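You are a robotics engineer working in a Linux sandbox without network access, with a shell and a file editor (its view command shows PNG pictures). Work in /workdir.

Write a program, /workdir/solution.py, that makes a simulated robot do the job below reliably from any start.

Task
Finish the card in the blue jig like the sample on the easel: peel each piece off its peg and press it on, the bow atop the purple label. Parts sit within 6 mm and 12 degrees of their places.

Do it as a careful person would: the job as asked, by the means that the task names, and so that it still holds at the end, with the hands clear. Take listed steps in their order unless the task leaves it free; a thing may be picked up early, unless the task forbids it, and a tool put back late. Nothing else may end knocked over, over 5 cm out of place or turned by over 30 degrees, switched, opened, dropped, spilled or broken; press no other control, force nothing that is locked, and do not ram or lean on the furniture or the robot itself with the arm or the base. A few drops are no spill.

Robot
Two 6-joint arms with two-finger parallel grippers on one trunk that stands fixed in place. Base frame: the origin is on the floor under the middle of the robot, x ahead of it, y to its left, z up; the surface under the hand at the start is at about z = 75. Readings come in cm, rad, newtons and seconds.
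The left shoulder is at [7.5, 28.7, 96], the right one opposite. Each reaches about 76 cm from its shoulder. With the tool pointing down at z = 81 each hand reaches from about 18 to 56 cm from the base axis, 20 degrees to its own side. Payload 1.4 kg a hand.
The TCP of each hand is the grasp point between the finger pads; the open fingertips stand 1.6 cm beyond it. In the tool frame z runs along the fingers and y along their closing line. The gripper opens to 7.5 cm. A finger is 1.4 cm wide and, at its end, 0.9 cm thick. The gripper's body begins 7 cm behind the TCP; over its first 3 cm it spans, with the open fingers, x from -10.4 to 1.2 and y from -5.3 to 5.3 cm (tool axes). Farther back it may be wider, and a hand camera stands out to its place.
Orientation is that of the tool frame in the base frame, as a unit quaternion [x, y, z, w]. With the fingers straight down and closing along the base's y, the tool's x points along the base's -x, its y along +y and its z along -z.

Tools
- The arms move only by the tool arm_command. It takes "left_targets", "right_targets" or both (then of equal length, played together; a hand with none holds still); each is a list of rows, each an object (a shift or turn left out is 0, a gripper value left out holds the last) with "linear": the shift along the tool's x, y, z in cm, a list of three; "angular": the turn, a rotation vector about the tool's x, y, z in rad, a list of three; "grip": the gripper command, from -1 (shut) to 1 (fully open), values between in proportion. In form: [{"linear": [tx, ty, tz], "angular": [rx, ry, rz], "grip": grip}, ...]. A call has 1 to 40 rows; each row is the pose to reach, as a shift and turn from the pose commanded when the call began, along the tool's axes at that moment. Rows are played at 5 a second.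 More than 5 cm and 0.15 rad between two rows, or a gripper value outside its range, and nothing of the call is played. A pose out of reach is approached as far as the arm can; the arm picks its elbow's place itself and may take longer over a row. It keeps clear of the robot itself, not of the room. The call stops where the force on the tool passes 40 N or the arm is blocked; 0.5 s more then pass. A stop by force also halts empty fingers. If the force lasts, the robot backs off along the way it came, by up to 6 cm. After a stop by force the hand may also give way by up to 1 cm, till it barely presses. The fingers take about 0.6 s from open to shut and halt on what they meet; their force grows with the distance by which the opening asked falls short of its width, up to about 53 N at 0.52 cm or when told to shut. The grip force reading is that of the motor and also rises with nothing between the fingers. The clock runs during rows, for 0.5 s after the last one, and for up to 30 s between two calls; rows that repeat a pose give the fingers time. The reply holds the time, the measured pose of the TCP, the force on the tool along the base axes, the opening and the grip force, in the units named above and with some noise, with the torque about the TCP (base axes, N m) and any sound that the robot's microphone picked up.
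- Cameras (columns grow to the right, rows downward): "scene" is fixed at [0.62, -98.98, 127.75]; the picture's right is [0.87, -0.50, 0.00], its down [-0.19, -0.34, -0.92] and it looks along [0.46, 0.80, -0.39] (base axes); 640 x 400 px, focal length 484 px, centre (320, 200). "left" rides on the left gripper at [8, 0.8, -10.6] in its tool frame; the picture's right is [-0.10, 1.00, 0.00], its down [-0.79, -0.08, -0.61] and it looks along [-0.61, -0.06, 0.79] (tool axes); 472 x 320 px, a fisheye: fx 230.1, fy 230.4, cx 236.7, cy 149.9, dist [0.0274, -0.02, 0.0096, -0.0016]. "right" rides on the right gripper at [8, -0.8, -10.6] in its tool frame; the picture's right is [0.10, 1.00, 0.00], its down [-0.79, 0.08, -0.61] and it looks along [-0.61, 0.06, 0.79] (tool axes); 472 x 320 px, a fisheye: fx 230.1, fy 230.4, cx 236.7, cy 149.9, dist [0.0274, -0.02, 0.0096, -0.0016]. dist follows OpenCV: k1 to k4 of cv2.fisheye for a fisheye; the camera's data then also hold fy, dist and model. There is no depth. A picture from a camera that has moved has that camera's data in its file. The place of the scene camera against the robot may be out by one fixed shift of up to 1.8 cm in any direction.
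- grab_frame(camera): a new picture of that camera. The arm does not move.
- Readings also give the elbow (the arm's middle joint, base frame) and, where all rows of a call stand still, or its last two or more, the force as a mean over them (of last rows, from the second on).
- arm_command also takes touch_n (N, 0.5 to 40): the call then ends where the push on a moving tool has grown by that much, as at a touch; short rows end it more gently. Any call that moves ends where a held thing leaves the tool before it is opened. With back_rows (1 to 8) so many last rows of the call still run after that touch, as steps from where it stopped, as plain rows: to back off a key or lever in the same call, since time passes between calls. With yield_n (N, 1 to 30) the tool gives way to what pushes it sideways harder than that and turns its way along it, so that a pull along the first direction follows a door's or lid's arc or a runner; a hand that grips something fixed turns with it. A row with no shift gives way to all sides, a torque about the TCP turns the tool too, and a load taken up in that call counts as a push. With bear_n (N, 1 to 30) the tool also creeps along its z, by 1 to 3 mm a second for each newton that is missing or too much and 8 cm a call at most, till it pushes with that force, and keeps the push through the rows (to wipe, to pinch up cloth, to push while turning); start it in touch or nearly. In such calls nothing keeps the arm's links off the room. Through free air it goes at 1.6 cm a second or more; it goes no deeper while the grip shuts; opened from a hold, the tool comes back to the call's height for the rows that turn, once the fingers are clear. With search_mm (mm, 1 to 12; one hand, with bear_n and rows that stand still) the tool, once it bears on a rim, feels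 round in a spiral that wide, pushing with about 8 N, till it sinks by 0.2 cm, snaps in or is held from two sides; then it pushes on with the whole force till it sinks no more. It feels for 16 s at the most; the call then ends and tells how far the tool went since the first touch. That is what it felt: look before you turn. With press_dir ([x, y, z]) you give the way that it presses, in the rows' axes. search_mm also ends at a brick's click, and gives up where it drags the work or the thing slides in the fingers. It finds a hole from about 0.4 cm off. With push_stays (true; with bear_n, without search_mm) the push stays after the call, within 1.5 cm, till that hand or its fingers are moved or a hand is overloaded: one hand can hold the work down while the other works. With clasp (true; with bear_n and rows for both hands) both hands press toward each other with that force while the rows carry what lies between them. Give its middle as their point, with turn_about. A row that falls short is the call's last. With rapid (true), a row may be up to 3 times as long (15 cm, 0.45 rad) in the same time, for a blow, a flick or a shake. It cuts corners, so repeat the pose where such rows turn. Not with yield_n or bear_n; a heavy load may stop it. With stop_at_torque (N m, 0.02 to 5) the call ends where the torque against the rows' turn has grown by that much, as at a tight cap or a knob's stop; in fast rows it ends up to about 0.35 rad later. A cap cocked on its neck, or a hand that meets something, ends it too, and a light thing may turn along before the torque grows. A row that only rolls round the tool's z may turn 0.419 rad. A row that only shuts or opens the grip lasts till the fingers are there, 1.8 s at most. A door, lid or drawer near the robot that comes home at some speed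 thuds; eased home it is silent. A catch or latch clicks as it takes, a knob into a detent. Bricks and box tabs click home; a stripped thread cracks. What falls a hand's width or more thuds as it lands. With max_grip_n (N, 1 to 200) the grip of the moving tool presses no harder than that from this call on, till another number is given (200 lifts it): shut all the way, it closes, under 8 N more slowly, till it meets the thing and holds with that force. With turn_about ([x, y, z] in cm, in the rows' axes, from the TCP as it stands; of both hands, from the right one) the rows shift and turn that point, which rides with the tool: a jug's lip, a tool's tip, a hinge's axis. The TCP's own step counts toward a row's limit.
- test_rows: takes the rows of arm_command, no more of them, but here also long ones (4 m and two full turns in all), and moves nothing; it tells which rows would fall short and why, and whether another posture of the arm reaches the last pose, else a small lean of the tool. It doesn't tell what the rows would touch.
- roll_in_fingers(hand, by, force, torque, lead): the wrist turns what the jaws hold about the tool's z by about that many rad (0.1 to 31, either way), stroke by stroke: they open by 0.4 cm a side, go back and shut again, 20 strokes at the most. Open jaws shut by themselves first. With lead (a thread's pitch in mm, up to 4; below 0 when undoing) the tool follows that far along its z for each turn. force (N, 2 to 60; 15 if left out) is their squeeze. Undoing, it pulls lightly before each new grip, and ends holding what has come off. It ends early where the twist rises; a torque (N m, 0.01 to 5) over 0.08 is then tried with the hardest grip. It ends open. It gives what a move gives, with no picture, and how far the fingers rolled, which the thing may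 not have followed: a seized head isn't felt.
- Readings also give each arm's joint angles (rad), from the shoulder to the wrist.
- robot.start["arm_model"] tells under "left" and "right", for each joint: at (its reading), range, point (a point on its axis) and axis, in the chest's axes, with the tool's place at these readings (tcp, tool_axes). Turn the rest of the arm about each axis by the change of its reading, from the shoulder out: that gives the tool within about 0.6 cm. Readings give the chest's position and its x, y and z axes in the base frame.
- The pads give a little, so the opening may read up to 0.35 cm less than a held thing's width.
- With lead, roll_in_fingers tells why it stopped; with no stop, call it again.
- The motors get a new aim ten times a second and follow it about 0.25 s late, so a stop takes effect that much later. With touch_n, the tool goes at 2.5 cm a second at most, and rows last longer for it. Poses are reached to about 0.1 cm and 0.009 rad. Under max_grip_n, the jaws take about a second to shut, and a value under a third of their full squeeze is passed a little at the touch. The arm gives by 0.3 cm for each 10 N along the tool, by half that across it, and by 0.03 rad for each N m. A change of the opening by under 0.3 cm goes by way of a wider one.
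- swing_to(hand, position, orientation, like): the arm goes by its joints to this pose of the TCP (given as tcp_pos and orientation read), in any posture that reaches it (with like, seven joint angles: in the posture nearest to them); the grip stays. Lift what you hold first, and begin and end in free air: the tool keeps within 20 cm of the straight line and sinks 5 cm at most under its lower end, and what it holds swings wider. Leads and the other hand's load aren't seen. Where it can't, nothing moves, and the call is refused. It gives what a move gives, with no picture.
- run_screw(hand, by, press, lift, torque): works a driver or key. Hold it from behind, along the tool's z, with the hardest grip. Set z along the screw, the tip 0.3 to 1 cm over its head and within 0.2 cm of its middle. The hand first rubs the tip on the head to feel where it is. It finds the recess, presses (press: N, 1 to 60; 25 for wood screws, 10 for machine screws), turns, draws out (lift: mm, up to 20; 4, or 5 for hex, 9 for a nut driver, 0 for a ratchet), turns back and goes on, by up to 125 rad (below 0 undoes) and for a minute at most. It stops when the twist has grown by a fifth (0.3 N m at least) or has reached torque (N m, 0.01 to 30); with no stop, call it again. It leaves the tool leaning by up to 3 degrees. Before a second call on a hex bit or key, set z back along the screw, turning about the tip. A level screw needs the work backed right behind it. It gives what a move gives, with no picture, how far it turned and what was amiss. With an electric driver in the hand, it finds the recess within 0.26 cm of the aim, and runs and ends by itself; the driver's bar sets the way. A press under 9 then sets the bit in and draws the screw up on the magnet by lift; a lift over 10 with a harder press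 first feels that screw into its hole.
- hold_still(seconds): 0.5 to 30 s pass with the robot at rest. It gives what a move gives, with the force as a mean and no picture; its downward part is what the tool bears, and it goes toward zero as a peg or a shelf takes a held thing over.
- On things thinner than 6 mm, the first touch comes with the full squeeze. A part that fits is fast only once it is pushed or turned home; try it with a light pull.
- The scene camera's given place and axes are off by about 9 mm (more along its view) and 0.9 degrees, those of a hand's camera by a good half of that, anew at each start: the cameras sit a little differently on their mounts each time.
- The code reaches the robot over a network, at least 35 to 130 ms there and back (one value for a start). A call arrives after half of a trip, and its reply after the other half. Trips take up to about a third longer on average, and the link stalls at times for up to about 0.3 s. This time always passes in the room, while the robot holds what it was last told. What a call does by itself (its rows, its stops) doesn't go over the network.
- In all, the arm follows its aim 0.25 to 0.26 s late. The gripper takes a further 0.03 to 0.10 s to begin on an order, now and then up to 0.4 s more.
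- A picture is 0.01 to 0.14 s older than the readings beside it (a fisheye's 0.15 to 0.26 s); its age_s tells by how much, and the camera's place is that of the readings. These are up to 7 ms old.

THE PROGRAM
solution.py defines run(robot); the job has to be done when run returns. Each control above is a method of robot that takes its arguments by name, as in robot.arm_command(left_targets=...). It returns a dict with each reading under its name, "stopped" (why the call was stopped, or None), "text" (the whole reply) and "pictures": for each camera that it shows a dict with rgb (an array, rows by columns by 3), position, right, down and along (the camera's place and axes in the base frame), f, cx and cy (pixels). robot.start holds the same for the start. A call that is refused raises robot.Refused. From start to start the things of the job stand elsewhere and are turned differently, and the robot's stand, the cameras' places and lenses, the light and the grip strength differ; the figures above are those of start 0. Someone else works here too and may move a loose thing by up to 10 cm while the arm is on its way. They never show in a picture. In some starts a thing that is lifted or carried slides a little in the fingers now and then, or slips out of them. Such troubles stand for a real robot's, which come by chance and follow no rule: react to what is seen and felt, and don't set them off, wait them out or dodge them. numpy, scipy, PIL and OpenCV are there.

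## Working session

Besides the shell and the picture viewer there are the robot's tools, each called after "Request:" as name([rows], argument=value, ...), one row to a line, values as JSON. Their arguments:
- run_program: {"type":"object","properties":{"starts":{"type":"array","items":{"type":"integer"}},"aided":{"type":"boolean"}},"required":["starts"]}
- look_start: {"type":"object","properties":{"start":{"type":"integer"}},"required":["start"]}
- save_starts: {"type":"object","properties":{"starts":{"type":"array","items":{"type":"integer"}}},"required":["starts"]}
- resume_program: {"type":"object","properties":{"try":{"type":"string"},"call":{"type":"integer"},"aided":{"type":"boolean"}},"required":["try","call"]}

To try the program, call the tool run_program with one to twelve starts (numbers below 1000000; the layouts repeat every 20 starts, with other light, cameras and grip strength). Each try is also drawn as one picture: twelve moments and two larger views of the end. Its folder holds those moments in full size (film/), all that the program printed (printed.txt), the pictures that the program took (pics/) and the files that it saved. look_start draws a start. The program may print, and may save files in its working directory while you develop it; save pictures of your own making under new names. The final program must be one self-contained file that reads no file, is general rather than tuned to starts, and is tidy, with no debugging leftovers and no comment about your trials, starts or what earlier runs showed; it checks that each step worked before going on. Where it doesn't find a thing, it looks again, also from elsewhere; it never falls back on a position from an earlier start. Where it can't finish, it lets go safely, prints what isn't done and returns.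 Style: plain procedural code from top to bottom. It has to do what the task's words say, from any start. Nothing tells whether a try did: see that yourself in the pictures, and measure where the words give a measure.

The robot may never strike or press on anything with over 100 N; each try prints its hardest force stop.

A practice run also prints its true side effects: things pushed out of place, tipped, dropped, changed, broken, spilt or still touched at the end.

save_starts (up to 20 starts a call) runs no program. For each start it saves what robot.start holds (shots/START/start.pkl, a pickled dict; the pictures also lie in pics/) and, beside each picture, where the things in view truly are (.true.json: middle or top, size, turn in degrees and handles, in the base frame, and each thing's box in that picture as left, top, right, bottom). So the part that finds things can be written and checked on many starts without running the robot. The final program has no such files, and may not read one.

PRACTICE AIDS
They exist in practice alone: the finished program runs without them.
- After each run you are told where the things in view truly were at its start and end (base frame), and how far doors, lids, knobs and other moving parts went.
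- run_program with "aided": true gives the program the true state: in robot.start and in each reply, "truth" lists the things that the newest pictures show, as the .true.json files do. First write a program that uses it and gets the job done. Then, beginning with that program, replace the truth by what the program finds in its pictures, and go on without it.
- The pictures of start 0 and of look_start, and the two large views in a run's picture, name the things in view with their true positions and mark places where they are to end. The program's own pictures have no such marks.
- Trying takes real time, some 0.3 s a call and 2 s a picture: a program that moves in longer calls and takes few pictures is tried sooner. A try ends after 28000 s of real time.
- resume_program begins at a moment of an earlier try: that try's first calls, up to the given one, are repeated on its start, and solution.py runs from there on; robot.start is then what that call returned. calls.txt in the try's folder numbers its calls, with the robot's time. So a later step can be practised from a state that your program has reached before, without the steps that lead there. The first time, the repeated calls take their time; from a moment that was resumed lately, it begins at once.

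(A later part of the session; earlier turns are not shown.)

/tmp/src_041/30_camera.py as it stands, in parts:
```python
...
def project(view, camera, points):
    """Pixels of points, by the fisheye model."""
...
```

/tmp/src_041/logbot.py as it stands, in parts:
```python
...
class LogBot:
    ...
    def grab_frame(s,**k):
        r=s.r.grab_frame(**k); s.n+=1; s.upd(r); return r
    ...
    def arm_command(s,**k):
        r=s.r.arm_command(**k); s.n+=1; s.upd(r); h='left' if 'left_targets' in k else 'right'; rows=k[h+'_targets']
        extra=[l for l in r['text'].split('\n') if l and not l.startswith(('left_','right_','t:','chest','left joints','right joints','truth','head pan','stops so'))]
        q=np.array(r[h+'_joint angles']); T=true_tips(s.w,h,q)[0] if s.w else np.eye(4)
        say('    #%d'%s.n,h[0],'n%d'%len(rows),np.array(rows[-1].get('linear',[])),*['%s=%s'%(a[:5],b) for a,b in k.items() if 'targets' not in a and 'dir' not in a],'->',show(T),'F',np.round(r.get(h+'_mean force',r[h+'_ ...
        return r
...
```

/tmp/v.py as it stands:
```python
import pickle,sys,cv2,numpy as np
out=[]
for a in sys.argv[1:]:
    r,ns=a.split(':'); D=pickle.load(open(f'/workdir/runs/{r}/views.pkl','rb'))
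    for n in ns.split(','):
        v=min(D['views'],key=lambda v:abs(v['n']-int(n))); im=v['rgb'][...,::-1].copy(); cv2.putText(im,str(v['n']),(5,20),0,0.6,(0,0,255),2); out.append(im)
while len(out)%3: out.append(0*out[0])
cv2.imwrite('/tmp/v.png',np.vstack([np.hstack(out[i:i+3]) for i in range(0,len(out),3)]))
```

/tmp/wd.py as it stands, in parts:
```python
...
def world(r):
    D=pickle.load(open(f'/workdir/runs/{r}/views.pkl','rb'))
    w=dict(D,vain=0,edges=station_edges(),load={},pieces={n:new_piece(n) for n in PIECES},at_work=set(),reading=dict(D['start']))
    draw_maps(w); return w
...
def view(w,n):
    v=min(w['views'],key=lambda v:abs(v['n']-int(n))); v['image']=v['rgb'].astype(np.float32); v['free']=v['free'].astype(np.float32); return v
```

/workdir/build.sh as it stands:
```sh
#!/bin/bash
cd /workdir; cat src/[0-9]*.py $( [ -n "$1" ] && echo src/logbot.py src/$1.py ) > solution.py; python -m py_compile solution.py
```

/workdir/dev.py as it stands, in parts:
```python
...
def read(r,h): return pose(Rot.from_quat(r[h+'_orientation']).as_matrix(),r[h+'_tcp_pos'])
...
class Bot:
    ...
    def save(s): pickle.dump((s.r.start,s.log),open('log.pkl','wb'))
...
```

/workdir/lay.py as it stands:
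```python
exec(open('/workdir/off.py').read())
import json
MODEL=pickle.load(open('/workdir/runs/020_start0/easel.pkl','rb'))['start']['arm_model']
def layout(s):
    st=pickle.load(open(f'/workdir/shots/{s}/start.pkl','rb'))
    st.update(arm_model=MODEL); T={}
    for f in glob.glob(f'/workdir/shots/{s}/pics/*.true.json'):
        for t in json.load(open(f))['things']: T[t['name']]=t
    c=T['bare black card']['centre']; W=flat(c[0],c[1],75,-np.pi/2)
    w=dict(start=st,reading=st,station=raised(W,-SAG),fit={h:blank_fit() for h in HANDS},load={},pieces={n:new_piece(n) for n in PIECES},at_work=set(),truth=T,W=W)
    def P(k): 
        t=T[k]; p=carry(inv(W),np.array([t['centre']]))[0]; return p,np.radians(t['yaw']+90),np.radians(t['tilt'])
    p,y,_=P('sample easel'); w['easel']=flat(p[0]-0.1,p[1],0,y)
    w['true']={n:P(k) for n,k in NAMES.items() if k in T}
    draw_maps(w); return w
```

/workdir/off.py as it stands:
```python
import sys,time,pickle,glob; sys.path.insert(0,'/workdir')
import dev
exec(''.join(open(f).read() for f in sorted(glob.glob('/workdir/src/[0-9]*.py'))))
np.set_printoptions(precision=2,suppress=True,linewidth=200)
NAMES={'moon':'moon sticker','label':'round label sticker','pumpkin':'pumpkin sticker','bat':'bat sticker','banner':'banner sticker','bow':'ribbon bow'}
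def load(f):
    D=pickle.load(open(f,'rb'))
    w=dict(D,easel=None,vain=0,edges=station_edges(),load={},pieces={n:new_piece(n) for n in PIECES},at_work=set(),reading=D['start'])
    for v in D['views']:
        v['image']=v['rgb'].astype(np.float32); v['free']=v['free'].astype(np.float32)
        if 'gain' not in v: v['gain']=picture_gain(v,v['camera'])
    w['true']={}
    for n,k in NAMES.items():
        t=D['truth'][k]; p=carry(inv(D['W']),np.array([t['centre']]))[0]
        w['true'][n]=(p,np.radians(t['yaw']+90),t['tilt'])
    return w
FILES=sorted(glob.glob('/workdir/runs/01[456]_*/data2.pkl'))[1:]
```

```bash
cd /workdir; sed -n 534,600p runs/041_start36/log.txt | cut -c1-200
```

```text
MEASURE bow try 2 True (16.96 -5.10 0.88 y-89 t0) true(17.0 -5.1 1.0 y-90 t0) miss 18.70 89 #427
GRASP bow ready True left cost 0.7 final 1 fall 0.00 w 3.4/4.7 lean 0 (17.26 -5.10 0.65 y-179 t0)
    #428 r n22 [30.18 32.89 -3.83] -> (53.97 -14.34 22.40 y-89 t1) F [-2  0 -2] gap 7.51 0.0  
    #429 l n21 [-10.71 -40.14  18.22] -> (17.07 -5.31 3.67 y-179 t0) F [0 0 1] gap 7.47 0.2  
    #430 l n2 [] max_g=200 -> (17.09 -5.25 3.75 y-179 t0) F [-5  5  0] gap 4.62 0.1  
   look #432 l agree 269/116 (17.12 -5.29 3.65 y-179 t0) rest [ 0.3  -0.02  0.02 -0.02 -0.01 -0.13]
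   fit bow (17.06 -5.09 0.88 y-90 t0) [1.] [0.94]
    #433 l n4 [-0.22  0.16  1.5 ] -> (17.39 -5.01 2.15 y-180 t0) F [-4  4  0] gap 4.62 0.0  
   look #435 l agree 242/111 (17.35 -4.99 2.16 y-180 t0) rest [ 0.29 -0.04  0.05  0.    0.02 -0.12]
   fit bow (17.07 -5.11 0.88 y-90 t0) [1.] [0.93]
    #436 l n3 [-0.02 -0.14  0.7 ] -> (17.30 -5.04 1.51 y-180 t0) F [-5  5  0] gap 4.62 0.1  
    #437 l n2 [-0.07 -0.08  0.15] -> (17.47 -5.02 1.29 y-180 t0) F [-7  9  1] gap 4.62 0.3  
    #438 l n2 [ 0.1  -0.09 -0.06] -> (17.38 -5.25 1.24 y-180 t0) F [ 4 -4  0] gap 4.62 0.1  
    #439 l n2 [ 0.01  0.14 -0.11] -> (17.36 -5.00 1.39 y-180 t0) F [-6  5  0] gap 4.62 0.1  
  hover (17.37 -5.11 0.65 y-180 t0) (17.07 -5.11 0.88 y-90 t0) true(17.0 -5.1 1.0 y-90 t0)
    #440 l n6 [-0.01 -0.13  0.84] -> (17.35 -5.14 0.69 y-180 t0) F [0 0 1] gap 4.62 0.0  
    #441 l n2 [-0.02  0.03  0.14] -> (17.36 -5.13 0.64 y-180 t0) F [-3  4  1] gap 4.62 0.1  
  touch -0.01
    #442 l n2 [] max_g=7.5 -> (17.33 -5.22 0.64 y-180 t0) F [-3  3  2] gap 3.31 9.0  
    #443 l n7 [-0.02  0.05 -2.2 ] -> (17.42 -5.13 2.89 y-180 t0) F [ 0  0 -1] gap 3.31 8.3  
   look #445 l agree 251/111 (17.37 -5.04 2.85 y-180 t0) rest [ 0.27 -0.17  0.06  0.09  0.07 -0.15]
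   fit bow (17.10 -5.03 3.09 y-89 t1) [0.77] [0.93]
  held (0.25 0.11 -0.24 y-90 t0) -> (0.27 0.01 -0.24 y-90 t1) gap 3.31 at (17.10 -5.03 3.09 y-89 t1) true(17.1 -5.0 3.2 y-90 t1)
PICK bow ok #445
  put to (0.56 3.83 1.88 y0 t0) fall 0.02
    #446 l n25 [17.69  8.62 -0.6 ] -> (0.56 4.20 3.72 y-90 t1) F [-3  1  0] gap 3.31 9.5  
   look #448 l agree 321/146 (0.68 4.23 3.76 y-90 t1) rest [-0.11 -0.21  0.01  0.01 -0.1   0.01]
   fit bow (0.71 4.00 4.00 y-1 t1) [0.77] [0.85]
  held (0.27 0.01 -0.24 y-90 t1) -> (0.23 -0.04 -0.24 y-90 t1) gap 3.31 at (0.71 4.00 4.00 y-1 t1) true(0.7 4.0 4.1 y-1 t2)
    #449 l n4 [0.18 0.15 1.12] -> (0.65 4.00 2.72 y-90 t1) F [-6  1  0] gap 3.31 8.7  
   look #451 l agree 316/141 (0.64 4.00 2.73 y-90 t1) rest [-0.09 -0.08 -0.03  0.01 -0.08  0.02]
   fit bow (0.59 3.73 2.98 y2 t0) [0.77] [0.85]
  held (0.23 -0.04 -0.24 y-90 t1) -> (0.28 0.04 -0.24 y-92 t2) gap 3.31 at (0.59 3.73 2.98 y2 t0) true(0.6 3.7 3.1 y0 t2)
    #452 l n3 [-0.12  0.02  0.54] -> (0.53 4.02 2.02 y-91 t2) F [ 4 -1 -1] gap 3.31 8.9  
    #453 l n2 [-0.08 -0.08 -0.13] -> (0.64 4.25 2.34 y-91 t2) F [-6  1  0] gap 3.31 9.2  
    #454 l n2 [0.15 0.02 0.19] -> (0.56 3.96 2.00 y-92 t2) F [ 2 -1 -1] gap 3.31 8.4  
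    #455 l n2 [-0.13 -0.05 -0.16] -> (0.61 4.12 2.21 y-92 t2) F [-3  0  0] gap 3.31 8.3  
    #456 l n4 [ 0.01 -0.01  0.55] -> (0.55 4.06 1.59 y-91 t2) F [3 1 2] gap 3.31 8.9  
  touch -0.17
    #457 l n2 [] max_g=200 -> (0.56 4.11 1.58 y-91 t2) F [-4  1  1] gap 4.12 0.1  
PUT bow ok (0.51 3.84 1.81 y0 t0) #457
    #458 l n7 [ 0.02 -0.   -3.2 ] -> (0.55 4.08 4.46 y-91 t2) F [ 0  0 -2] gap 4.12 0.2  
    #459 l n2 [] max_g=200 -> (0.58 4.16 4.60 y-91 t2) F [-2  1 -1] gap 7.49 0.2  
    #460 l n10 [-1.11 -2.46 -2.95] -> (3.09 5.10 7.29 y-135 t9) F [ 9 -3 -1] gap 7.49 0.0  
   look #462 l agree 375/178 (2.88 5.14 7.24 y-134 t9) rest [ 0.16  0.32  0.24  0.04  0.18 -0.04]
    #463 l n16 [ 0.92 -0.08  0.18] -> (2.11 4.40 6.94 y150 t0) F [ 0  0 -1] gap 7.49 0.0  
   look #465 l agree 359/163 (2.17 4.41 6.85 y150 t0) rest [-0.04  0.13  0.09  0.   -0.05 -0.09]
MEASURE bow try 3 True (-0.59 7.17 1.47 y-131 t14) true(-0.5 7.1 1.3 y52 t158) miss 3.56 130 #465
GRASP bow ready False left cost 10.6 final 0 fall 0.01 w 1.0/2.3 lean 9 (-0.22 7.13 1.50 y-121 t13)
    #466 l n17 [3.9  0.58 2.45] -> (-0.30 7.10 4.65 y-121 t12) F [ 6 -1  0] gap 7.49 0.0  
    #467 l n2 [] max_g=200 -> (-0.11 7.20 4.81 y-121 t13) F [-3  1  0] gap 2.33 0.1  
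   look #469 l agree 413/211 (-0.07 7.25 4.85 y-121 t13) rest [-0.06  0.08  0.04  0.04 -0.03  0.04]
   fit bow (-0.64 7.11 1.48 y-131 t14) [1.] [0.84]
    #470 l n5 [0.61 0.26 1.74] -> (-0.37 6.89 2.94 y-121 t12) F [-8  2  0] gap 2.33 0.2  
   look #472 l agree 394/204 (-0.26 6.87 3.01 y-121 t12) rest [-0.04  0.15  0.04 -0.02 -0.13  0.02]
   fit bow (-0.66 7.10 1.48 y-131 t14) [0.91] [0.82]
    #473 l n3 [0.01 0.21 0.69] -> (-0.32 7.23 2.34 y-121 t13) F [-4  0  0] gap 2.33 0.1  
    #474 l n2 [ 0.15 -0.11  0.11] -> (-0.32 6.89 2.02 y-121 t13) F [-11   1   0] gap 2.33 0.1  
    #475 l n2 [-0.19  0.04 -0.17] -> (-0.24 7.20 2.45 y-121 t13) F [-6  1  0] gap 2.33 0.0  
    #476 l n2 [ 0.19 -0.02  0.21] -> (-0.27 6.96 2.07 y-121 t12) F [-7  2  0] gap 2.33 0.0  
    #477 l n2 [-0.09  0.06 -0.14] -> (-0.36 7.06 2.30 y-121 t13) F [2 0 0] gap 2.33 0.0  
  hover (-0.29 7.05 1.52 y-121 t13) (-0.66 7.10 1.48 y-131 t14) true(-0.5 7.1 1.3 y52 t158)
    #478 l n6 [0.14 0.04 0.88] -> (-0.25 7.07 1.48 y-121 t13) F [-1  1  2] gap 2.33 0.2  
  touch -0.04
    #479 l n2 [] max_g=7.5 -> (-0.24 7.11 1.43 y-121 t13) F [2 0 1] gap 1.21 10.7  
   look #481 l agree 349/190 (-0.29 7.12 1.48 y-121 t13) rest [-0.03  0.17  0.12 -0.01 -0.08  0.07]
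  rim 60
```

```bash
cd /workdir; python /tmp/v.py 041_start39:40,48,51 041_start36:448,451,462; sed -n 452,462p runs/041_start36/calls.txt | cut -c1-300; ls runs/041_start36 runs/041_start36/film; ls runs/041_start36/pics | head -3
```

```text
452 918.0 s arm_command
453 919.0 s arm_command
454 920.0 s arm_command
455 921.1 s arm_command
456 923.2 s arm_command
457 924.4 s arm_command
458 926.5 s arm_command
459 927.7 s arm_command
460 931.0 s arm_command
461 932.1 s hold_still
462 932.2 s grab_frame
runs/041_start36:
calls.txt
film
film.png
log.txt
pics
printed.txt
solution.py
views.pkl

runs/041_start36/film:
00_0s.png
01_63s.png
02_114s.png
03_165s.png
04_239s.png
05_338s.png
06_531s.png
07_735s.png
08_967s.png
09_1131s.png
10_1324s.png
11_1479s.png
000_left.json
000_left.png
000_right.json
```

View /tmp/v.png

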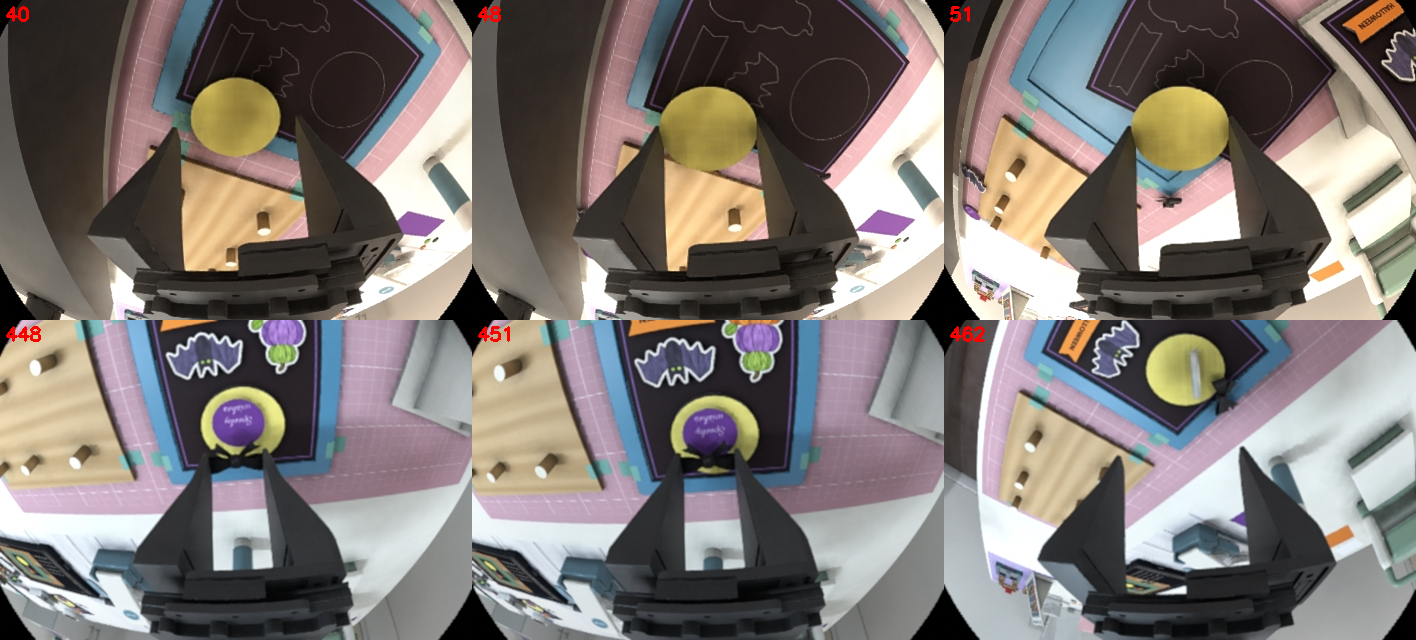

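```bash
cd /workdir; cat > solution.py <<'E'
import numpy as np
from PIL import Image
def run(robot):
    def rep(tag,r):
        g=robot.grab_frame(camera='left'); Image.fromarray(g['pictures']['left']['rgb']).save('p_%s.png'%tag)
        T={t['name']:t for t in g.get('truth',[])}
        print(tag,r['left_tcp_pos'],r['left_finger_gap'],r['left_contact_force'],[(n[:5],T[n]['centre'],T[n]['yaw'],T[n]['tilt']) for n in ('round label sticker','ribbon bow') if n in T])
    rep('0',robot.start)
    r=robot.arm_command(left_targets=[{'grip':2*4.11/7.5-1}]*2,max_grip_n=200); rep('1',r)
    for i in range(4):
        r=robot.arm_command(left_targets=[{'linear':[0,0,-0.4]},{'linear':[0,0,-0.8]}]); rep('2%d'%i,r)
E
```

```text
(no output)
```

Request:
resume_program(try="041_start36", call=456, aided=true)

```text
start 36: the program ran to its end; ended at 934 s after 11 calls; force stops 0; side effects: none; picture: runs/042_start36/film.png
truly, at the start (base frame, cm): moon sticker middle [60.3, -7.5, 75.2], turned 83.0 degrees; round label sticker middle [42.5, 4.8, 75.8], turned -137.0 degrees; pumpkin sticker middle [53.1, 11.3, 76.0], turned -9.0 degrees; bat sticker middle [38.3, -19.8, 75.2], turned -6.0 degrees; banner sticker middle [53.8, -16.1, 75.8], turned -167.0 degrees; ribbon bow middle [35.6, -6.7, 75.4], turned 70.0 degrees; bare black card middle [46.5, 16.0, 75.7], turned -90.0 degrees; sample easel middle [44.7, 35.7, 82.5], turned -105.0 degrees; glue stick cap middle [65.0, 14.5, 82.8], turned 90.0 degrees; glue stick middle [65.0, 14.5, 79.0], turned 90.0 degrees
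truly, at the end (base frame, cm): moon sticker middle [50.0, 15.9, 76.0], turned -105.0 degrees; round label sticker middle [49.5, 15.6, 76.4], turned -89.0 degrees; pumpkin sticker middle [53.0, 11.4, 76.0], turned 1.0 degrees; bat sticker middle [44.6, 14.0, 76.0], turned -88.0 degrees; banner sticker middle [41.7, 13.6, 76.0], turned -91.0 degrees; ribbon bow middle [50.2, 15.5, 77.0], turned -92.0 degrees; bare black card middle [46.5, 16.0, 75.7], turned -90.0 degrees; glue stick middle [65.0, 14.5, 79.0], turned 90.0 degrees; glue stick cap middle [65.0, 14.5, 82.8], turned 90.0 degrees; sample easel middle [44.7, 35.7, 82.5], turned -105.0 degrees; circle punch middle [73.0, -3.5, 77.3], turned 90.0 degrees; purple card strip middle [77.0, 5.5, 75.0], turned 93.0 degrees; punch lever middle [72.8, -3.5, 80.4], turned to -0.0 degrees (shut 0.0, open 17.0); tablet power key middle [73.0, -18.7, 75.8], slid to -0.0 (shut 0.0, open 0.2); button dish middle [85.5, -6.0, 76.2], turned 90.0 degrees; embossing press middle [91.0, 26.0, 83.4], turned 90.0 degrees
truly, parts that move: punch lever turns from 0 (shut) to 17 (open) degrees: -0 at the start, -0 to -0 on the way, -0 at the end; press crank turns from 0 (shut) to 1440 (open) degrees: 0 at the start, 0 to 0 on the way, 0 at the end; steel roller turns from -10 (shut) to 1100 (open) degrees: 0 at the start, 0 to 0 on the way, 0 at the end; tablet power key slides from 0 (shut) to 2 (open) mm: -0 at the start, -0 to -0 on the way, -0 at the end
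0 [50.62, 15.08, 78.14] 3.33 [7.5, -2.6, 4.7] [('round', [49.5, 15.6, 76.4], -88.0, 0), ('ribbo', [50.3, 15.5, 77.0], -92.0, 3)]
1 [50.52, 15.04, 78.24] 4.11 [0.6, 0.6, -0.2] [('round', [49.5, 15.6, 76.4], -89.0, 0), ('ribbo', [50.2, 15.5, 77.0], -92.0, 0)]
20 [50.58, 15.13, 78.39] 4.11 [0.3, 0.2, -1.9] [('round', [49.5, 15.6, 76.4], -89.0, 0), ('ribbo', [50.2, 15.5, 77.0], -92.0, 0)]
21 [50.66, 15.08, 79.33] 4.11 [-0.7, 0.1, -1.6] [('round', [49.5, 15.6, 76.4], -89.0, 0), ('ribbo', [50.2, 15.5, 77.0], -92.0, 0)]
22 [50.69, 15.02, 79.98] 4.11 [-0.7, -0.1, -1.6] [('round', [49.5, 15.6, 76.4], -89.0, 0), ('ribbo', [50.2, 15.5, 77.0], -92.0, 0)]
23 [50.53, 15.14, 80.83] 4.11 [-0.4, 0.3, -2.1] [('round', [49.5, 15.6, 76.4], -89.0, 0), ('ribbo', [50.2, 15.5, 77.0], -92.0, 0)]
```

```bash
cd /workdir; grep -nE 'label' runs/041_start36/log.txt | grep true | cut -c1-190 | tail -22; sed -n 600,720p runs/041_start36/log.txt | grep -vE '^    #|   look' | cut -c1-170
```

```text
29:  found label (11.16 -4.00 1.00 y-46 t0) true(11.2 -4.0 0.8 y-47 t0)
426:MEASURE label try 1 True (11.16 -3.99 1.00 y-46 t0) true(11.2 -4.0 0.8 y-47 t0) miss 12.66 46 #343
471:MEASURE label try 2 True (0.43 2.97 1.60 y2 t0) true(0.5 3.0 1.4 y1 t0) miss 0.14 2 #377
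703:CHECK label False None true(0.6 1.8 1.4 y-29 t0)
709:  found label (0.65 1.63 1.84 y-30 t10) true(0.6 1.8 1.4 y-29 t0)
768:MEASURE label try 3 True (0.71 1.56 1.60 y-30 t0) true(0.7 1.6 1.4 y-29 t0) miss 1.35 30 #612
826:MEASURE label try 4 True (0.43 2.98 1.60 y2 t0) true(0.5 3.0 1.4 y2 t0) miss 0.15 2 #659
912:CHECK label True (0.43 2.92 1.60 y2 t0) true(0.5 2.9 1.4 y2 t0)
957:CHECK label True (0.41 2.91 1.60 y2 t0) true(0.5 2.9 1.4 y2 t0)
  rim 60
  rim 63
PEEL True
   fit bow (-0.62 7.08 3.67 y-124 t14) [0.62] [0.92]
  held (0.21 0.34 -0.15 y8 t22) -> (0.20 0.16 -0.15 y-0 t22) gap 1.21 at (-0.62 7.08 3.67 y-124 t14) true(-0.5 7.1 3.5 y57 t153)
PICK bow ok #490
  put to (17.00 -5.00 0.88 y-120 t0) fall 0.09
   fit bow (17.02 -4.88 3.18 y-120 t0) [0.61] [0.93]
  held (0.20 0.16 -0.15 y-0 t22) -> (0.18 0.15 -0.14 y0 t22) gap 1.21 at (17.02 -4.88 3.18 y-120 t0) true(17.1 -4.8 3.0 y61 t163)
   fit bow (16.93 -5.07 1.99 y-120 t0) [0.64] [0.93]
  held (0.18 0.15 -0.14 y0 t22) -> (0.26 0.15 -0.17 y0 t22) gap 1.21 at (16.93 -5.07 1.99 y-120 t0) true(17.0 -4.9 1.8 y61 t163)
  touch 0.05
PUT bow ok (17.03 -4.81 1.22 y-120 t0) #501
   fit bow (17.31 -4.88 0.88 y-119 t0) [1.] [0.93]
MEASURE bow try 4 True (17.27 -4.85 0.88 y-119 t0) true(17.3 -4.9 1.0 y61 t180) miss 18.85 119 #509
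GRASP bow ready True left cost 1.2 final 1 fall 0.00 w 3.5/4.8 lean 0 (17.52 -5.01 0.65 y158 t0)
   fit bow (17.35 -4.91 0.88 y-118 t0) [1.] [0.93]
   fit bow (17.40 -4.93 0.88 y-118 t0) [1.] [0.92]
  hover (17.66 -5.09 0.65 y159 t0) (17.40 -4.93 0.88 y-118 t0) true(17.3 -4.9 1.0 y61 t180)
  touch 0.03
   fit bow (17.48 -4.89 2.62 y-118 t0) [0.8] [0.9]
  held (0.26 0.06 -0.17 y-83 t0) -> (0.13 0.05 -0.17 y-82 t0) gap 3.38 at (17.48 -4.89 2.62 y-118 t0) true(17.3 -4.8 2.8 y62 t180)
PICK bow ok #524
  put to (0.56 3.83 1.88 y0 t0) fall 0.00
   fit bow (0.42 3.84 3.88 y1 t0) [0.8] [0.84]
  held (0.13 0.05 -0.17 y-82 t0) -> (0.01 0.08 -0.18 y-83 t0) gap 3.38 at (0.42 3.84 3.88 y1 t0) true(0.5 3.6 4.0 y-180 t180)
   fit bow (0.46 3.99 3.29 y1 t0) [0.8] [0.81]
  held (0.01 0.08 -0.18 y-83 t0) -> (-0.03 0.05 -0.18 y-83 t0) gap 3.38 at (0.46 3.99 3.29 y1 t0) true(0.5 3.7 3.4 y-180 t180)
  touch -0.06
PUT bow ok (0.58 3.89 1.94 y-0 t0) #533
   fit bow (0.73 3.53 2.15 y-4 t13) [1.] [0.89]
   fit bow (0.72 3.60 1.88 y-1 t0) [1.] [0.89]
MEASURE bow try 5 True (0.57 3.62 1.88 y-2 t0) true(0.6 3.8 1.9 y179 t150) miss 0.21 2 #541
  touch -0.34
PRESS bow True #555
CHECK bat True (2.00 -1.85 1.20 y1 t0) true(2.0 -1.9 1.0 y1 t0)
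CHECK banner True (1.94 -4.67 1.20 y1 t0) true(2.0 -4.7 1.0 y1 t0)
CHECK pumpkin True (-2.77 -3.15 1.20 y0 t0) true(-2.7 -3.2 1.0 y0 t0)
CHECK moon True (0.11 3.46 1.20 y-0 t0) true(0.1 3.4 1.0 y-15 t0)
CHECK label False None true(0.6 1.8 1.4 y-29 t0)
CHECK bow False (0.62 3.54 1.88 y1 t0) true(0.7 3.7 1.6 y-179 t180)
SEARCH ['label']
   fit label (0.65 1.63 1.84 y0 t10) [1.] [0.93]
  found label (0.65 1.63 1.84 y-30 t10) true(0.6 1.8 1.4 y-29 t0)
  found bow (0.62 3.54 1.88 y1 t0) true(0.7 3.7 1.6 y-179 t180)
MEASURE bow try 6 True (0.63 3.65 1.62 y1 t14) true(0.7 3.7 1.6 y-179 t180) miss 0.32 14 #570
GRASP bow ready False left cost 12.3 final 0 fall 0.22 w 3.4/4.7 lean 0 (0.62 3.87 1.31 y-89 t0)
   fit bow (0.65 3.69 1.61 y1 t14) [1.] [0.92]
```

```bash
cd /workdir; python /tmp/v.py 041_start36:462,465,469,481,490,541
```

```text
(no output)
```

View /tmp/v.png

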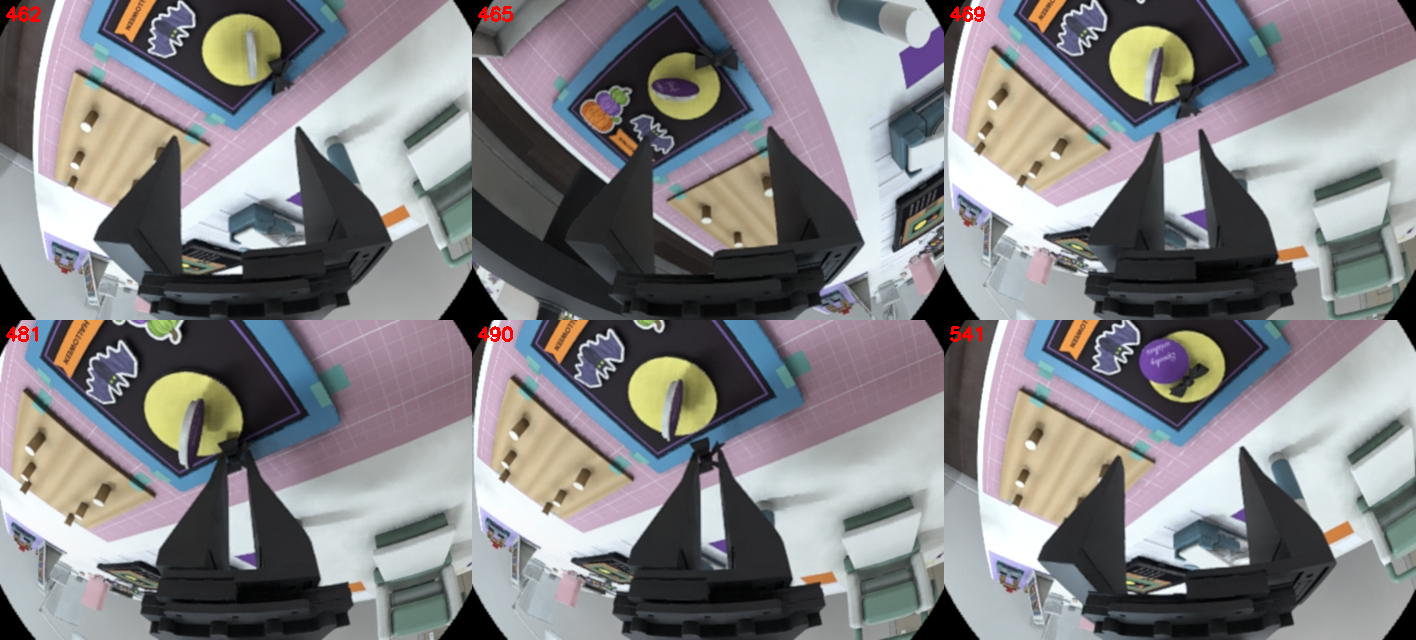

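```bash
cd /workdir; ls -d runs/*/log.txt | wc -l; for f in runs/0[2-4]*/log.txt; do m=$(grep -nE 'true\([^)]* t(9[0-9]|1[0-8][0-9])\)' $f | head -1 | cut -c1-150); [ -n "$m" ] && echo "$f $m"; done; echo; grep -h -B4 '^PUT bow ok (0\.' runs/03[3-9]*/log.txt runs/041*/log.txt | grep touch | awk '{print $2}' | sort -n | tr '\n' ' '
```

```text
83
runs/034_start1/log.txt 638:MEASURE bow try 7 False (22.82 0.67 0.88 y29 t0) true(22.9 0.7 1.0 y-153 t180)  #532
runs/041_start36/log.txt 581:MEASURE bow try 3 True (-0.59 7.17 1.47 y-131 t14) true(-0.5 7.1 1.3 y52 t158) miss 3.56 130 #465

-0.21 -0.21 -0.21 -0.19 -0.18 -0.17 -0.16 -0.15 -0.14 -0.13 -0.12 -0.12 -0.11 -0.11 -0.11 -0.10 -0.10 -0.10 -0.10 -0.10 -0.09 -0.09 -0.08 -0.08 -0.08 -0.08 -0.06 -0.06 -0.05 -0.04 -0.04 -0.04 -0.04 -0.04 -0.04 -0.03 -0.03 -0.01 -0.01 -0.00 -0.00 0.00 0.00 0.01 0.01 0.01 0.01 0.01 0.01 0.01 0.05 0.08 0.08 0.09 0.11 0.20 
```

```bash
cd /workdir; cat /tmp/wd.py; cat /tmp/st.py; ls runs | tr '\n' ' ' | tail -c 2500
```

```text
exec(open('/workdir/lay.py').read())
def world(r):
    D=pickle.load(open(f'/workdir/runs/{r}/views.pkl','rb'))
    w=dict(D,vain=0,edges=station_edges(),load={},pieces={n:new_piece(n) for n in PIECES},at_work=set(),reading=dict(D['start']))
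    draw_maps(w); return w
def show(T): return '(%.2f %.2f %.2f y%.0f t%.0f)'%(*T[:3,3],np.degrees(heading(T)),np.degrees(np.arccos(min(1,abs(T[2,2])))))
def view(w,n):
    v=min(w['views'],key=lambda v:abs(v['n']-int(n))); v['image']=v['rgb'].astype(np.float32); v['free']=v['free'].astype(np.float32); return v
import re,glob,numpy as np,collections
P=lambda s:np.array([float(x.lstrip('yt')) for x in s.split()])
wrap=lambda a:(a+180)%360-180
G=dict(moon=(0.16,3.19),pumpkin=(-2.66,-3.16),bat=(2.04,-1.89),banner=(2.04,-4.84),label=(0.56,2.9),bow=(0.56,3.83))
A=collections.defaultdict(list);B=collections.defaultdict(list);C=collections.defaultdict(list);D=collections.defaultdict(list)
import sys
for f in sorted(glob.glob('runs/%s_*/log.txt'%sys.argv[1])):
    if '038_start31' in f: continue
    L=open(f).read().split('\n'); put={}; last={}
    for l in L:
        m=re.match(r'PUT (\w+) ok \((.*?)\)',l)
        if m: put[m[1]]=np.hypot(*(P(m[2])[:2]-G[m[1]]))<1
        m=re.match(r'MEASURE (\w+) try \d+ True \((.*?)\) true\((.*?)\) miss (\S+) (\S+)',l)
        if m and put.pop(m[1],False):
            n=m[1];a,t=P(m[2]),P(m[3]); last[n]=t
            A[n].append((float(m[4]),float(m[5]))); B[n].append((*(a-t)[:2],0 if n=='moon' else wrap(a[3]-t[3])))
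        m=re.match(r'CHECK (\w+) \w+ \((.*?)\) true\((.*?)\)',l)
        if m:
            n=m[1];a,t=P(m[2]),P(m[3]); D[n].append((*(a-t)[:2],0 if n=='moon' else wrap(a[3]-t[3])))
            if n in last: C[n].append((np.hypot(*(t-last[n])[:2]),abs(wrap(t[3]-last[n][3])))); last[n]=t
np.set_printoptions(precision=2,suppress=True,linewidth=200)
for n in G:
    a,b,c,d=map(np.array,(A[n],B[n],C[n],D[n]))
    print(n,len(a),'miss top',np.sort(a[:,0])[-7:],np.sort(a[:,1])[-7:]); print('   measure err mean',b.mean(0),'sd',b.std(0),'max',abs(b).max(0)); print('   check err mean',d.mean(0),'sd',d.std(0),'max',abs(d).max(0)); print('   moved after',np.sort(c[:,0])[-7:],np.sort(c[:,1])[-7:])
002_start9 003_start0 004_start0 004_start18 005_start0 006_start0 007_start0 008_start0 009_start0 010_start0 011_start0 012_start0 013_start9 014_start16 014_start17 015_start0 015_start12 015_start19 015_start2 015_start3 015_start5 015_start7 015_start9 016_start16 016_start2 017_start2 018_start2 019_start2 020_start0 020_start14 020_start16 020_start17 020_start5 021_start2 022_start2 023_start2 024_start2 025_start2 026_start2 027_start2 028_start12 028_start3 029_start0 029_start17 029_start19 029_start9 030_start18 030_start3 031_start3 032_start17 032_start19 033_start17 033_start19 034_start1 034_start4 034_start5 034_start6 035_start10 035_start11 035_start13 035_start14 035_start7 035_start8 036_start17 037_start11 037_start15 037_start16 037_start18 037_start2 037_start9 038_start1 038_start13 038_start17 038_start19 038_start31 038_start5 039_start17 039_start19 039_start27 039_start31 039_start37 039_start39 040_start17 040_start37 040_start57 040_start77 041_start25 041_start30 041_start35 041_start36 041_start38 041_start39 042_start36 
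```

```bash
cd /workdir; cat > /tmp/z.py <<'E'
exec(open('/tmp/wd.py').read())
w=world('041_start36'); out=[]
for n,c in [(424,(17,-5.1,.9)),(427,(17,-5.1,.9)),(435,(17,-5.1,.9)),(445,(17.1,-5,3.1)),(506,(17.3,-4.9,.9)),(509,(17.3,-4.9,.9)),(516,(17.3,-4.9,.9)),(524,(17.4,-4.9,2.7))]:
    v=view(w,n); p=project(v,v['camera'],np.array(c))
    im=cv2.getRectSubPix(v['rgb'][...,::-1].copy(),(80,80),(float(p[0]),float(p[1])))
    im=np.uint8(255*(im/255.)**0.55)
    im=cv2.resize(im,None,fx=4.5,fy=4.5,interpolation=cv2.INTER_CUBIC); cv2.putText(im,str(v['n']),(5,20),0,0.6,(0,0,255),2); out.append(im)
cv2.imwrite('/tmp/v.png',np.vstack([np.hstack(out[:4]),np.hstack(out[4:])]))
E
cat lay.py | head -20; ./build.sh; python /tmp/z.py; sed -n 560,640p runs/034_start1/log.txt | grep -vE '^    #|   look' | cut -c1-170
```

```text
exec(open('/workdir/off.py').read())
import json
MODEL=pickle.load(open('/workdir/runs/020_start0/easel.pkl','rb'))['start']['arm_model']
def layout(s):
    st=pickle.load(open(f'/workdir/shots/{s}/start.pkl','rb'))
    st.update(arm_model=MODEL); T={}
    for f in glob.glob(f'/workdir/shots/{s}/pics/*.true.json'):
        for t in json.load(open(f))['things']: T[t['name']]=t
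    c=T['bare black card']['centre']; W=flat(c[0],c[1],75,-np.pi/2)
    w=dict(start=st,reading=st,station=raised(W,-SAG),fit={h:blank_fit() for h in HANDS},load={},pieces={n:new_piece(n) for n in PIECES},at_work=set(),truth=T,W=W)
    def P(k): 
        t=T[k]; p=carry(inv(W),np.array([t['centre']]))[0]; return p,np.radians(t['yaw']+90),np.radians(t['tilt'])
    p,y,_=P('sample easel'); w['easel']=flat(p[0]-0.1,p[1],0,y)
    w['true']={n:P(k) for n,k in NAMES.items() if k in T}
    draw_maps(w); return w
   fit bow (34.05 -6.82 0.28 y-146 t0) [1.] [0.9]
   fit bow (34.05 -6.82 0.28 y-146 t0) [1.] [0.9]
MEASURE bow try 5 True (34.08 -6.82 0.28 y-147 t0) true(34.2 -6.8 0.4 y-145 t0) miss 35.21 147 #477
GRASP bow ready True right cost 5.7 final 0 fall 0.00 w 3.6/4.9 lean 0 (34.00 -6.97 0.12 y-27 t0)
   fit bow (34.06 -6.85 0.28 y-145 t0) [1.] [0.9]
   fit bow (34.05 -6.84 0.28 y-146 t0) [1.] [0.9]
  hover (33.98 -6.99 0.12 y-26 t0) (34.05 -6.84 0.28 y-146 t0) true(34.2 -6.8 0.4 y-145 t0)
  touch -0.16
   fit bow (34.40 -7.40 2.48 y-152 t0) [0.72] [0.68]
  held (0.02 -0.13 -0.30 y120 t0) -> (0.02 -0.13 -0.30 y120 t0) gap 2.0 at (34.03 -6.90 2.48 y-145 t0) true(35.3 -6.9 2.6 y-177 t1)
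PICK bow ok #491
  put to (18.00 2.00 0.88 y-90 t0) fall 0.06
   fit bow (18.61 2.15 2.90 y-105 t1) [0.69] [0.68]
  held (0.02 -0.13 -0.30 y120 t0) -> (0.02 -0.13 -0.30 y120 t0) gap 2.0 at (18.36 2.10 2.90 y-90 t1) true(19.1 3.1 3.0 y-122 t1)
   fit bow (18.27 1.85 1.95 y-100 t0) [0.65] [0.67]
  held (0.02 -0.13 -0.30 y120 t0) -> (0.02 -0.13 -0.30 y120 t0) gap 2.0 at (18.07 2.04 1.95 y-90 t0) true(18.8 3.0 2.0 y-121 t1)
  touch -0.12
PUT bow ok (17.91 2.02 0.87 y-90 t0) #500
   fit bow (18.59 3.05 0.88 y-122 t0) [1.] [0.93]
MEASURE bow try 6 True (18.60 3.03 0.88 y-122 t0) true(18.7 3.0 1.0 y-121 t0) miss 18.08 122 #508
GRASP bow ready True left cost 1.8 final 1 fall 0.00 w 3.4/4.7 lean 10 (18.96 2.81 1.04 y148 t10)
   fit bow (18.73 2.98 0.88 y-122 t0) [1.] [0.92]
   fit bow (18.74 2.96 0.88 y-121 t0) [1.] [0.92]
  hover (19.10 2.74 1.04 y149 t10) (18.74 2.96 0.88 y-121 t0) true(18.7 3.0 1.0 y-121 t0)
  touch -0.05
PICK bow FAILED #526
MEASURE bow try 7 False (22.82 0.67 0.88 y29 t0) true(22.9 0.7 1.0 y-153 t180)  #532
```

View /tmp/v.png

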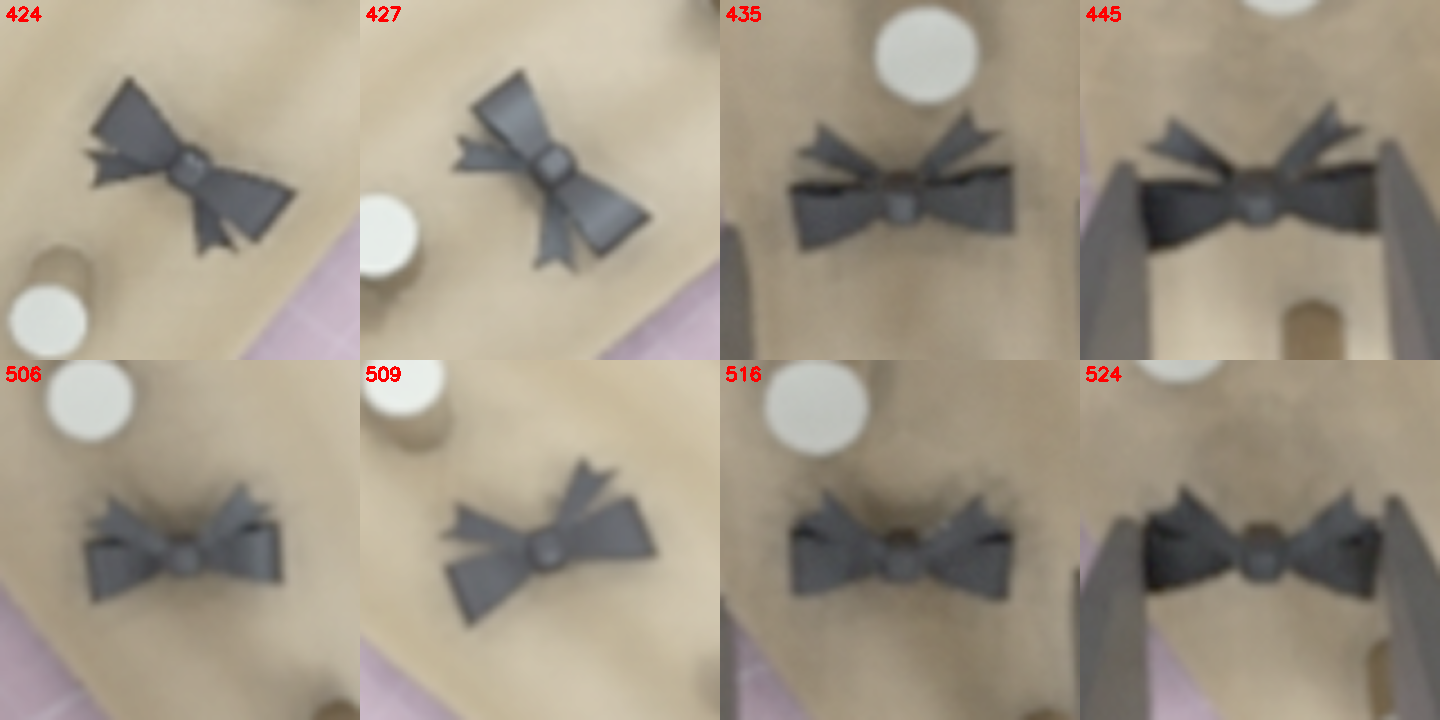

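```bash
cd /workdir; cat > solution.py <<'E'
import numpy as np
def run(robot):
    def rep(tag,r):
        g=robot.grab_frame(camera='left')
        T={t['name']:t for t in g.get('truth',[])}
        print(tag,r['left_tcp_pos'][2],r['left_finger_gap'],r['left_contact_force'][2],[(T[n]['centre'],T[n]['yaw'],T[n]['tilt']) for n in ('round label sticker','ribbon bow') if n in T],r['stopped'] or '')
        return T
    def mv(d,n): return robot.arm_command(left_targets=[{'linear':[0,0,d*(i+1)/n]} for i in range(n)]+[{'linear':[0,0,d]}])
    def gap(g,f=200): return robot.arm_command(left_targets=[{'grip':max(-1,2*g/7.5-1)}]*2,max_grip_n=f)
    r=robot.start; z0=r['left_tcp_pos'][2]
    for k,d in enumerate([0.1,0.2,0.3,0.4,0.5,0.3]):
        r=mv(d,2); rep('down %.1f'%d,r)
        r=gap(4.11)
        r=mv(-3.2,6); T=rep(' up',r); r=gap(7.5)
        if any(T[n]['tilt']>10 for n in ('round label sticker','ribbon bow')): break
        r=gap(4.6); r=mv(z0+0.25-r['left_tcp_pos'][2] and r['left_tcp_pos'][2]-z0-0.25,8); r=gap(0,7.5); r=mv(0.2,1)
E
```

```text
(no output)
```

Request:
resume_program(try="041_start36", call=456, aided=true)

```text
start 36: the program ran to its end; ended at 1006 s after 60 calls; force stops 0; side effects: moon card bow is still touched; picture: runs/043_start36/film.png
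truly, at the start (base frame, cm): moon sticker middle [60.3, -7.5, 75.2], turned 83.0 degrees; round label sticker middle [42.5, 4.8, 75.8], turned -137.0 degrees; pumpkin sticker middle [53.1, 11.3, 76.0], turned -9.0 degrees; bat sticker middle [38.3, -19.8, 75.2], turned -6.0 degrees; banner sticker middle [53.8, -16.1, 75.8], turned -167.0 degrees; ribbon bow middle [35.6, -6.7, 75.4], turned 70.0 degrees; bare black card middle [46.5, 16.0, 75.7], turned -90.0 degrees; sample easel middle [44.7, 35.7, 82.5], turned -105.0 degrees; glue stick cap middle [65.0, 14.5, 82.8], turned 90.0 degrees; glue stick middle [65.0, 14.5, 79.0], turned 90.0 degrees
truly, at the end (base frame, cm): moon sticker middle [50.0, 15.9, 76.0], turned -105.0 degrees; round label sticker middle [49.5, 15.6, 76.4], turned -88.0 degrees; pumpkin sticker middle [53.0, 11.4, 76.0], turned 1.0 degrees; bat sticker middle [44.6, 14.0, 76.0], turned -88.0 degrees; banner sticker middle [41.7, 13.7, 76.0], turned -91.0 degrees; ribbon bow middle [50.8, 15.4, 77.0], turned -92.0 degrees; bare black card middle [46.5, 16.0, 75.7], turned -90.0 degrees; glue stick middle [65.0, 14.5, 79.0], turned 90.0 degrees; glue stick cap middle [65.0, 14.5, 82.8], turned 90.0 degrees; sample easel middle [44.7, 35.7, 82.5], turned -105.0 degrees; circle punch middle [73.0, -3.5, 77.3], turned 90.0 degrees; purple card strip middle [77.0, 5.5, 75.0], turned 93.0 degrees; punch lever middle [72.8, -3.5, 80.4], turned to -0.0 degrees (shut 0.0, open 17.0); tablet power key middle [73.0, -18.7, 75.8], slid to -0.0 (shut 0.0, open 0.2); button dish middle [85.5, -6.0, 76.2], turned 90.0 degrees; steel roller middle [91.0, 26.0, 80.5], turned to 0.0 degrees (shut -10.0, open 1100.0)
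truly, parts that move: punch lever turns from 0 (shut) to 17 (open) degrees: -0 at the start, -0 to -0 on the way, -0 at the end; tablet power key slides from 0 (shut) to 2 (open) mm: -0 at the start, -0 to -0 on the way, -0 at the end; steel roller turns from -10 (shut) to 1100 (open) degrees: 0 at the start, 0 to 0 on the way, 0 at the end
down 0.1 78.09 3.33 6.0 [([49.5, 15.6, 76.4], -88.0, 0), ([50.3, 15.5, 77.0], -92.0, 3)] 
 up 80.62 4.14 -1.5 [([49.5, 15.6, 76.4], -89.0, 0), ([50.2, 15.5, 77.0], -92.0, 0)] 
down 0.2 78.38 3.27 2.6 [([49.5, 15.6, 76.4], -89.0, 0), ([50.5, 15.4, 77.0], -92.0, 0)] 
 up 81.39 4.09 -1.7 [([49.5, 15.6, 76.4], -88.0, 0), ([50.5, 15.4, 77.0], -92.0, 0)] 
down 0.3 78.17 3.29 5.3 [([49.5, 15.6, 76.4], -88.0, 0), ([50.6, 15.4, 77.0], -92.0, 0)] 
 up 80.82 4.1 -1.3 [([49.5, 15.6, 76.4], -88.0, 0), ([50.6, 15.4, 77.0], -92.0, 0)] 
down 0.4 78.3 3.31 8.0 [([49.5, 15.6, 76.4], -89.0, 0), ([50.6, 15.4, 77.0], -92.0, 0)] 
 up 80.99 4.11 0.0 [([49.5, 15.6, 76.4], -88.0, 0), ([50.6, 15.4, 77.0], -92.0, 0)] 
down 0.5 78.2 3.29 6.3 [([49.6, 15.5, 76.4], -89.0, 0), ([50.6, 15.4, 77.0], -92.0, 0)] 
 up 80.92 4.1 -0.9 [([49.6, 15.6, 76.4], -89.0, 0), ([50.6, 15.4, 77.0], -92.0, 0)] 
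down 0.3 78.2 3.33 7.0 [([49.5, 15.6, 76.4], -89.0, 0), ([50.6, 15.4, 77.0], -92.0, 0)] 
 up 80.79 4.11 -1.3 [([49.5, 15.6, 76.4], -88.0, 0), ([50.6, 15.4, 77.0], -92.0, 0)]
```

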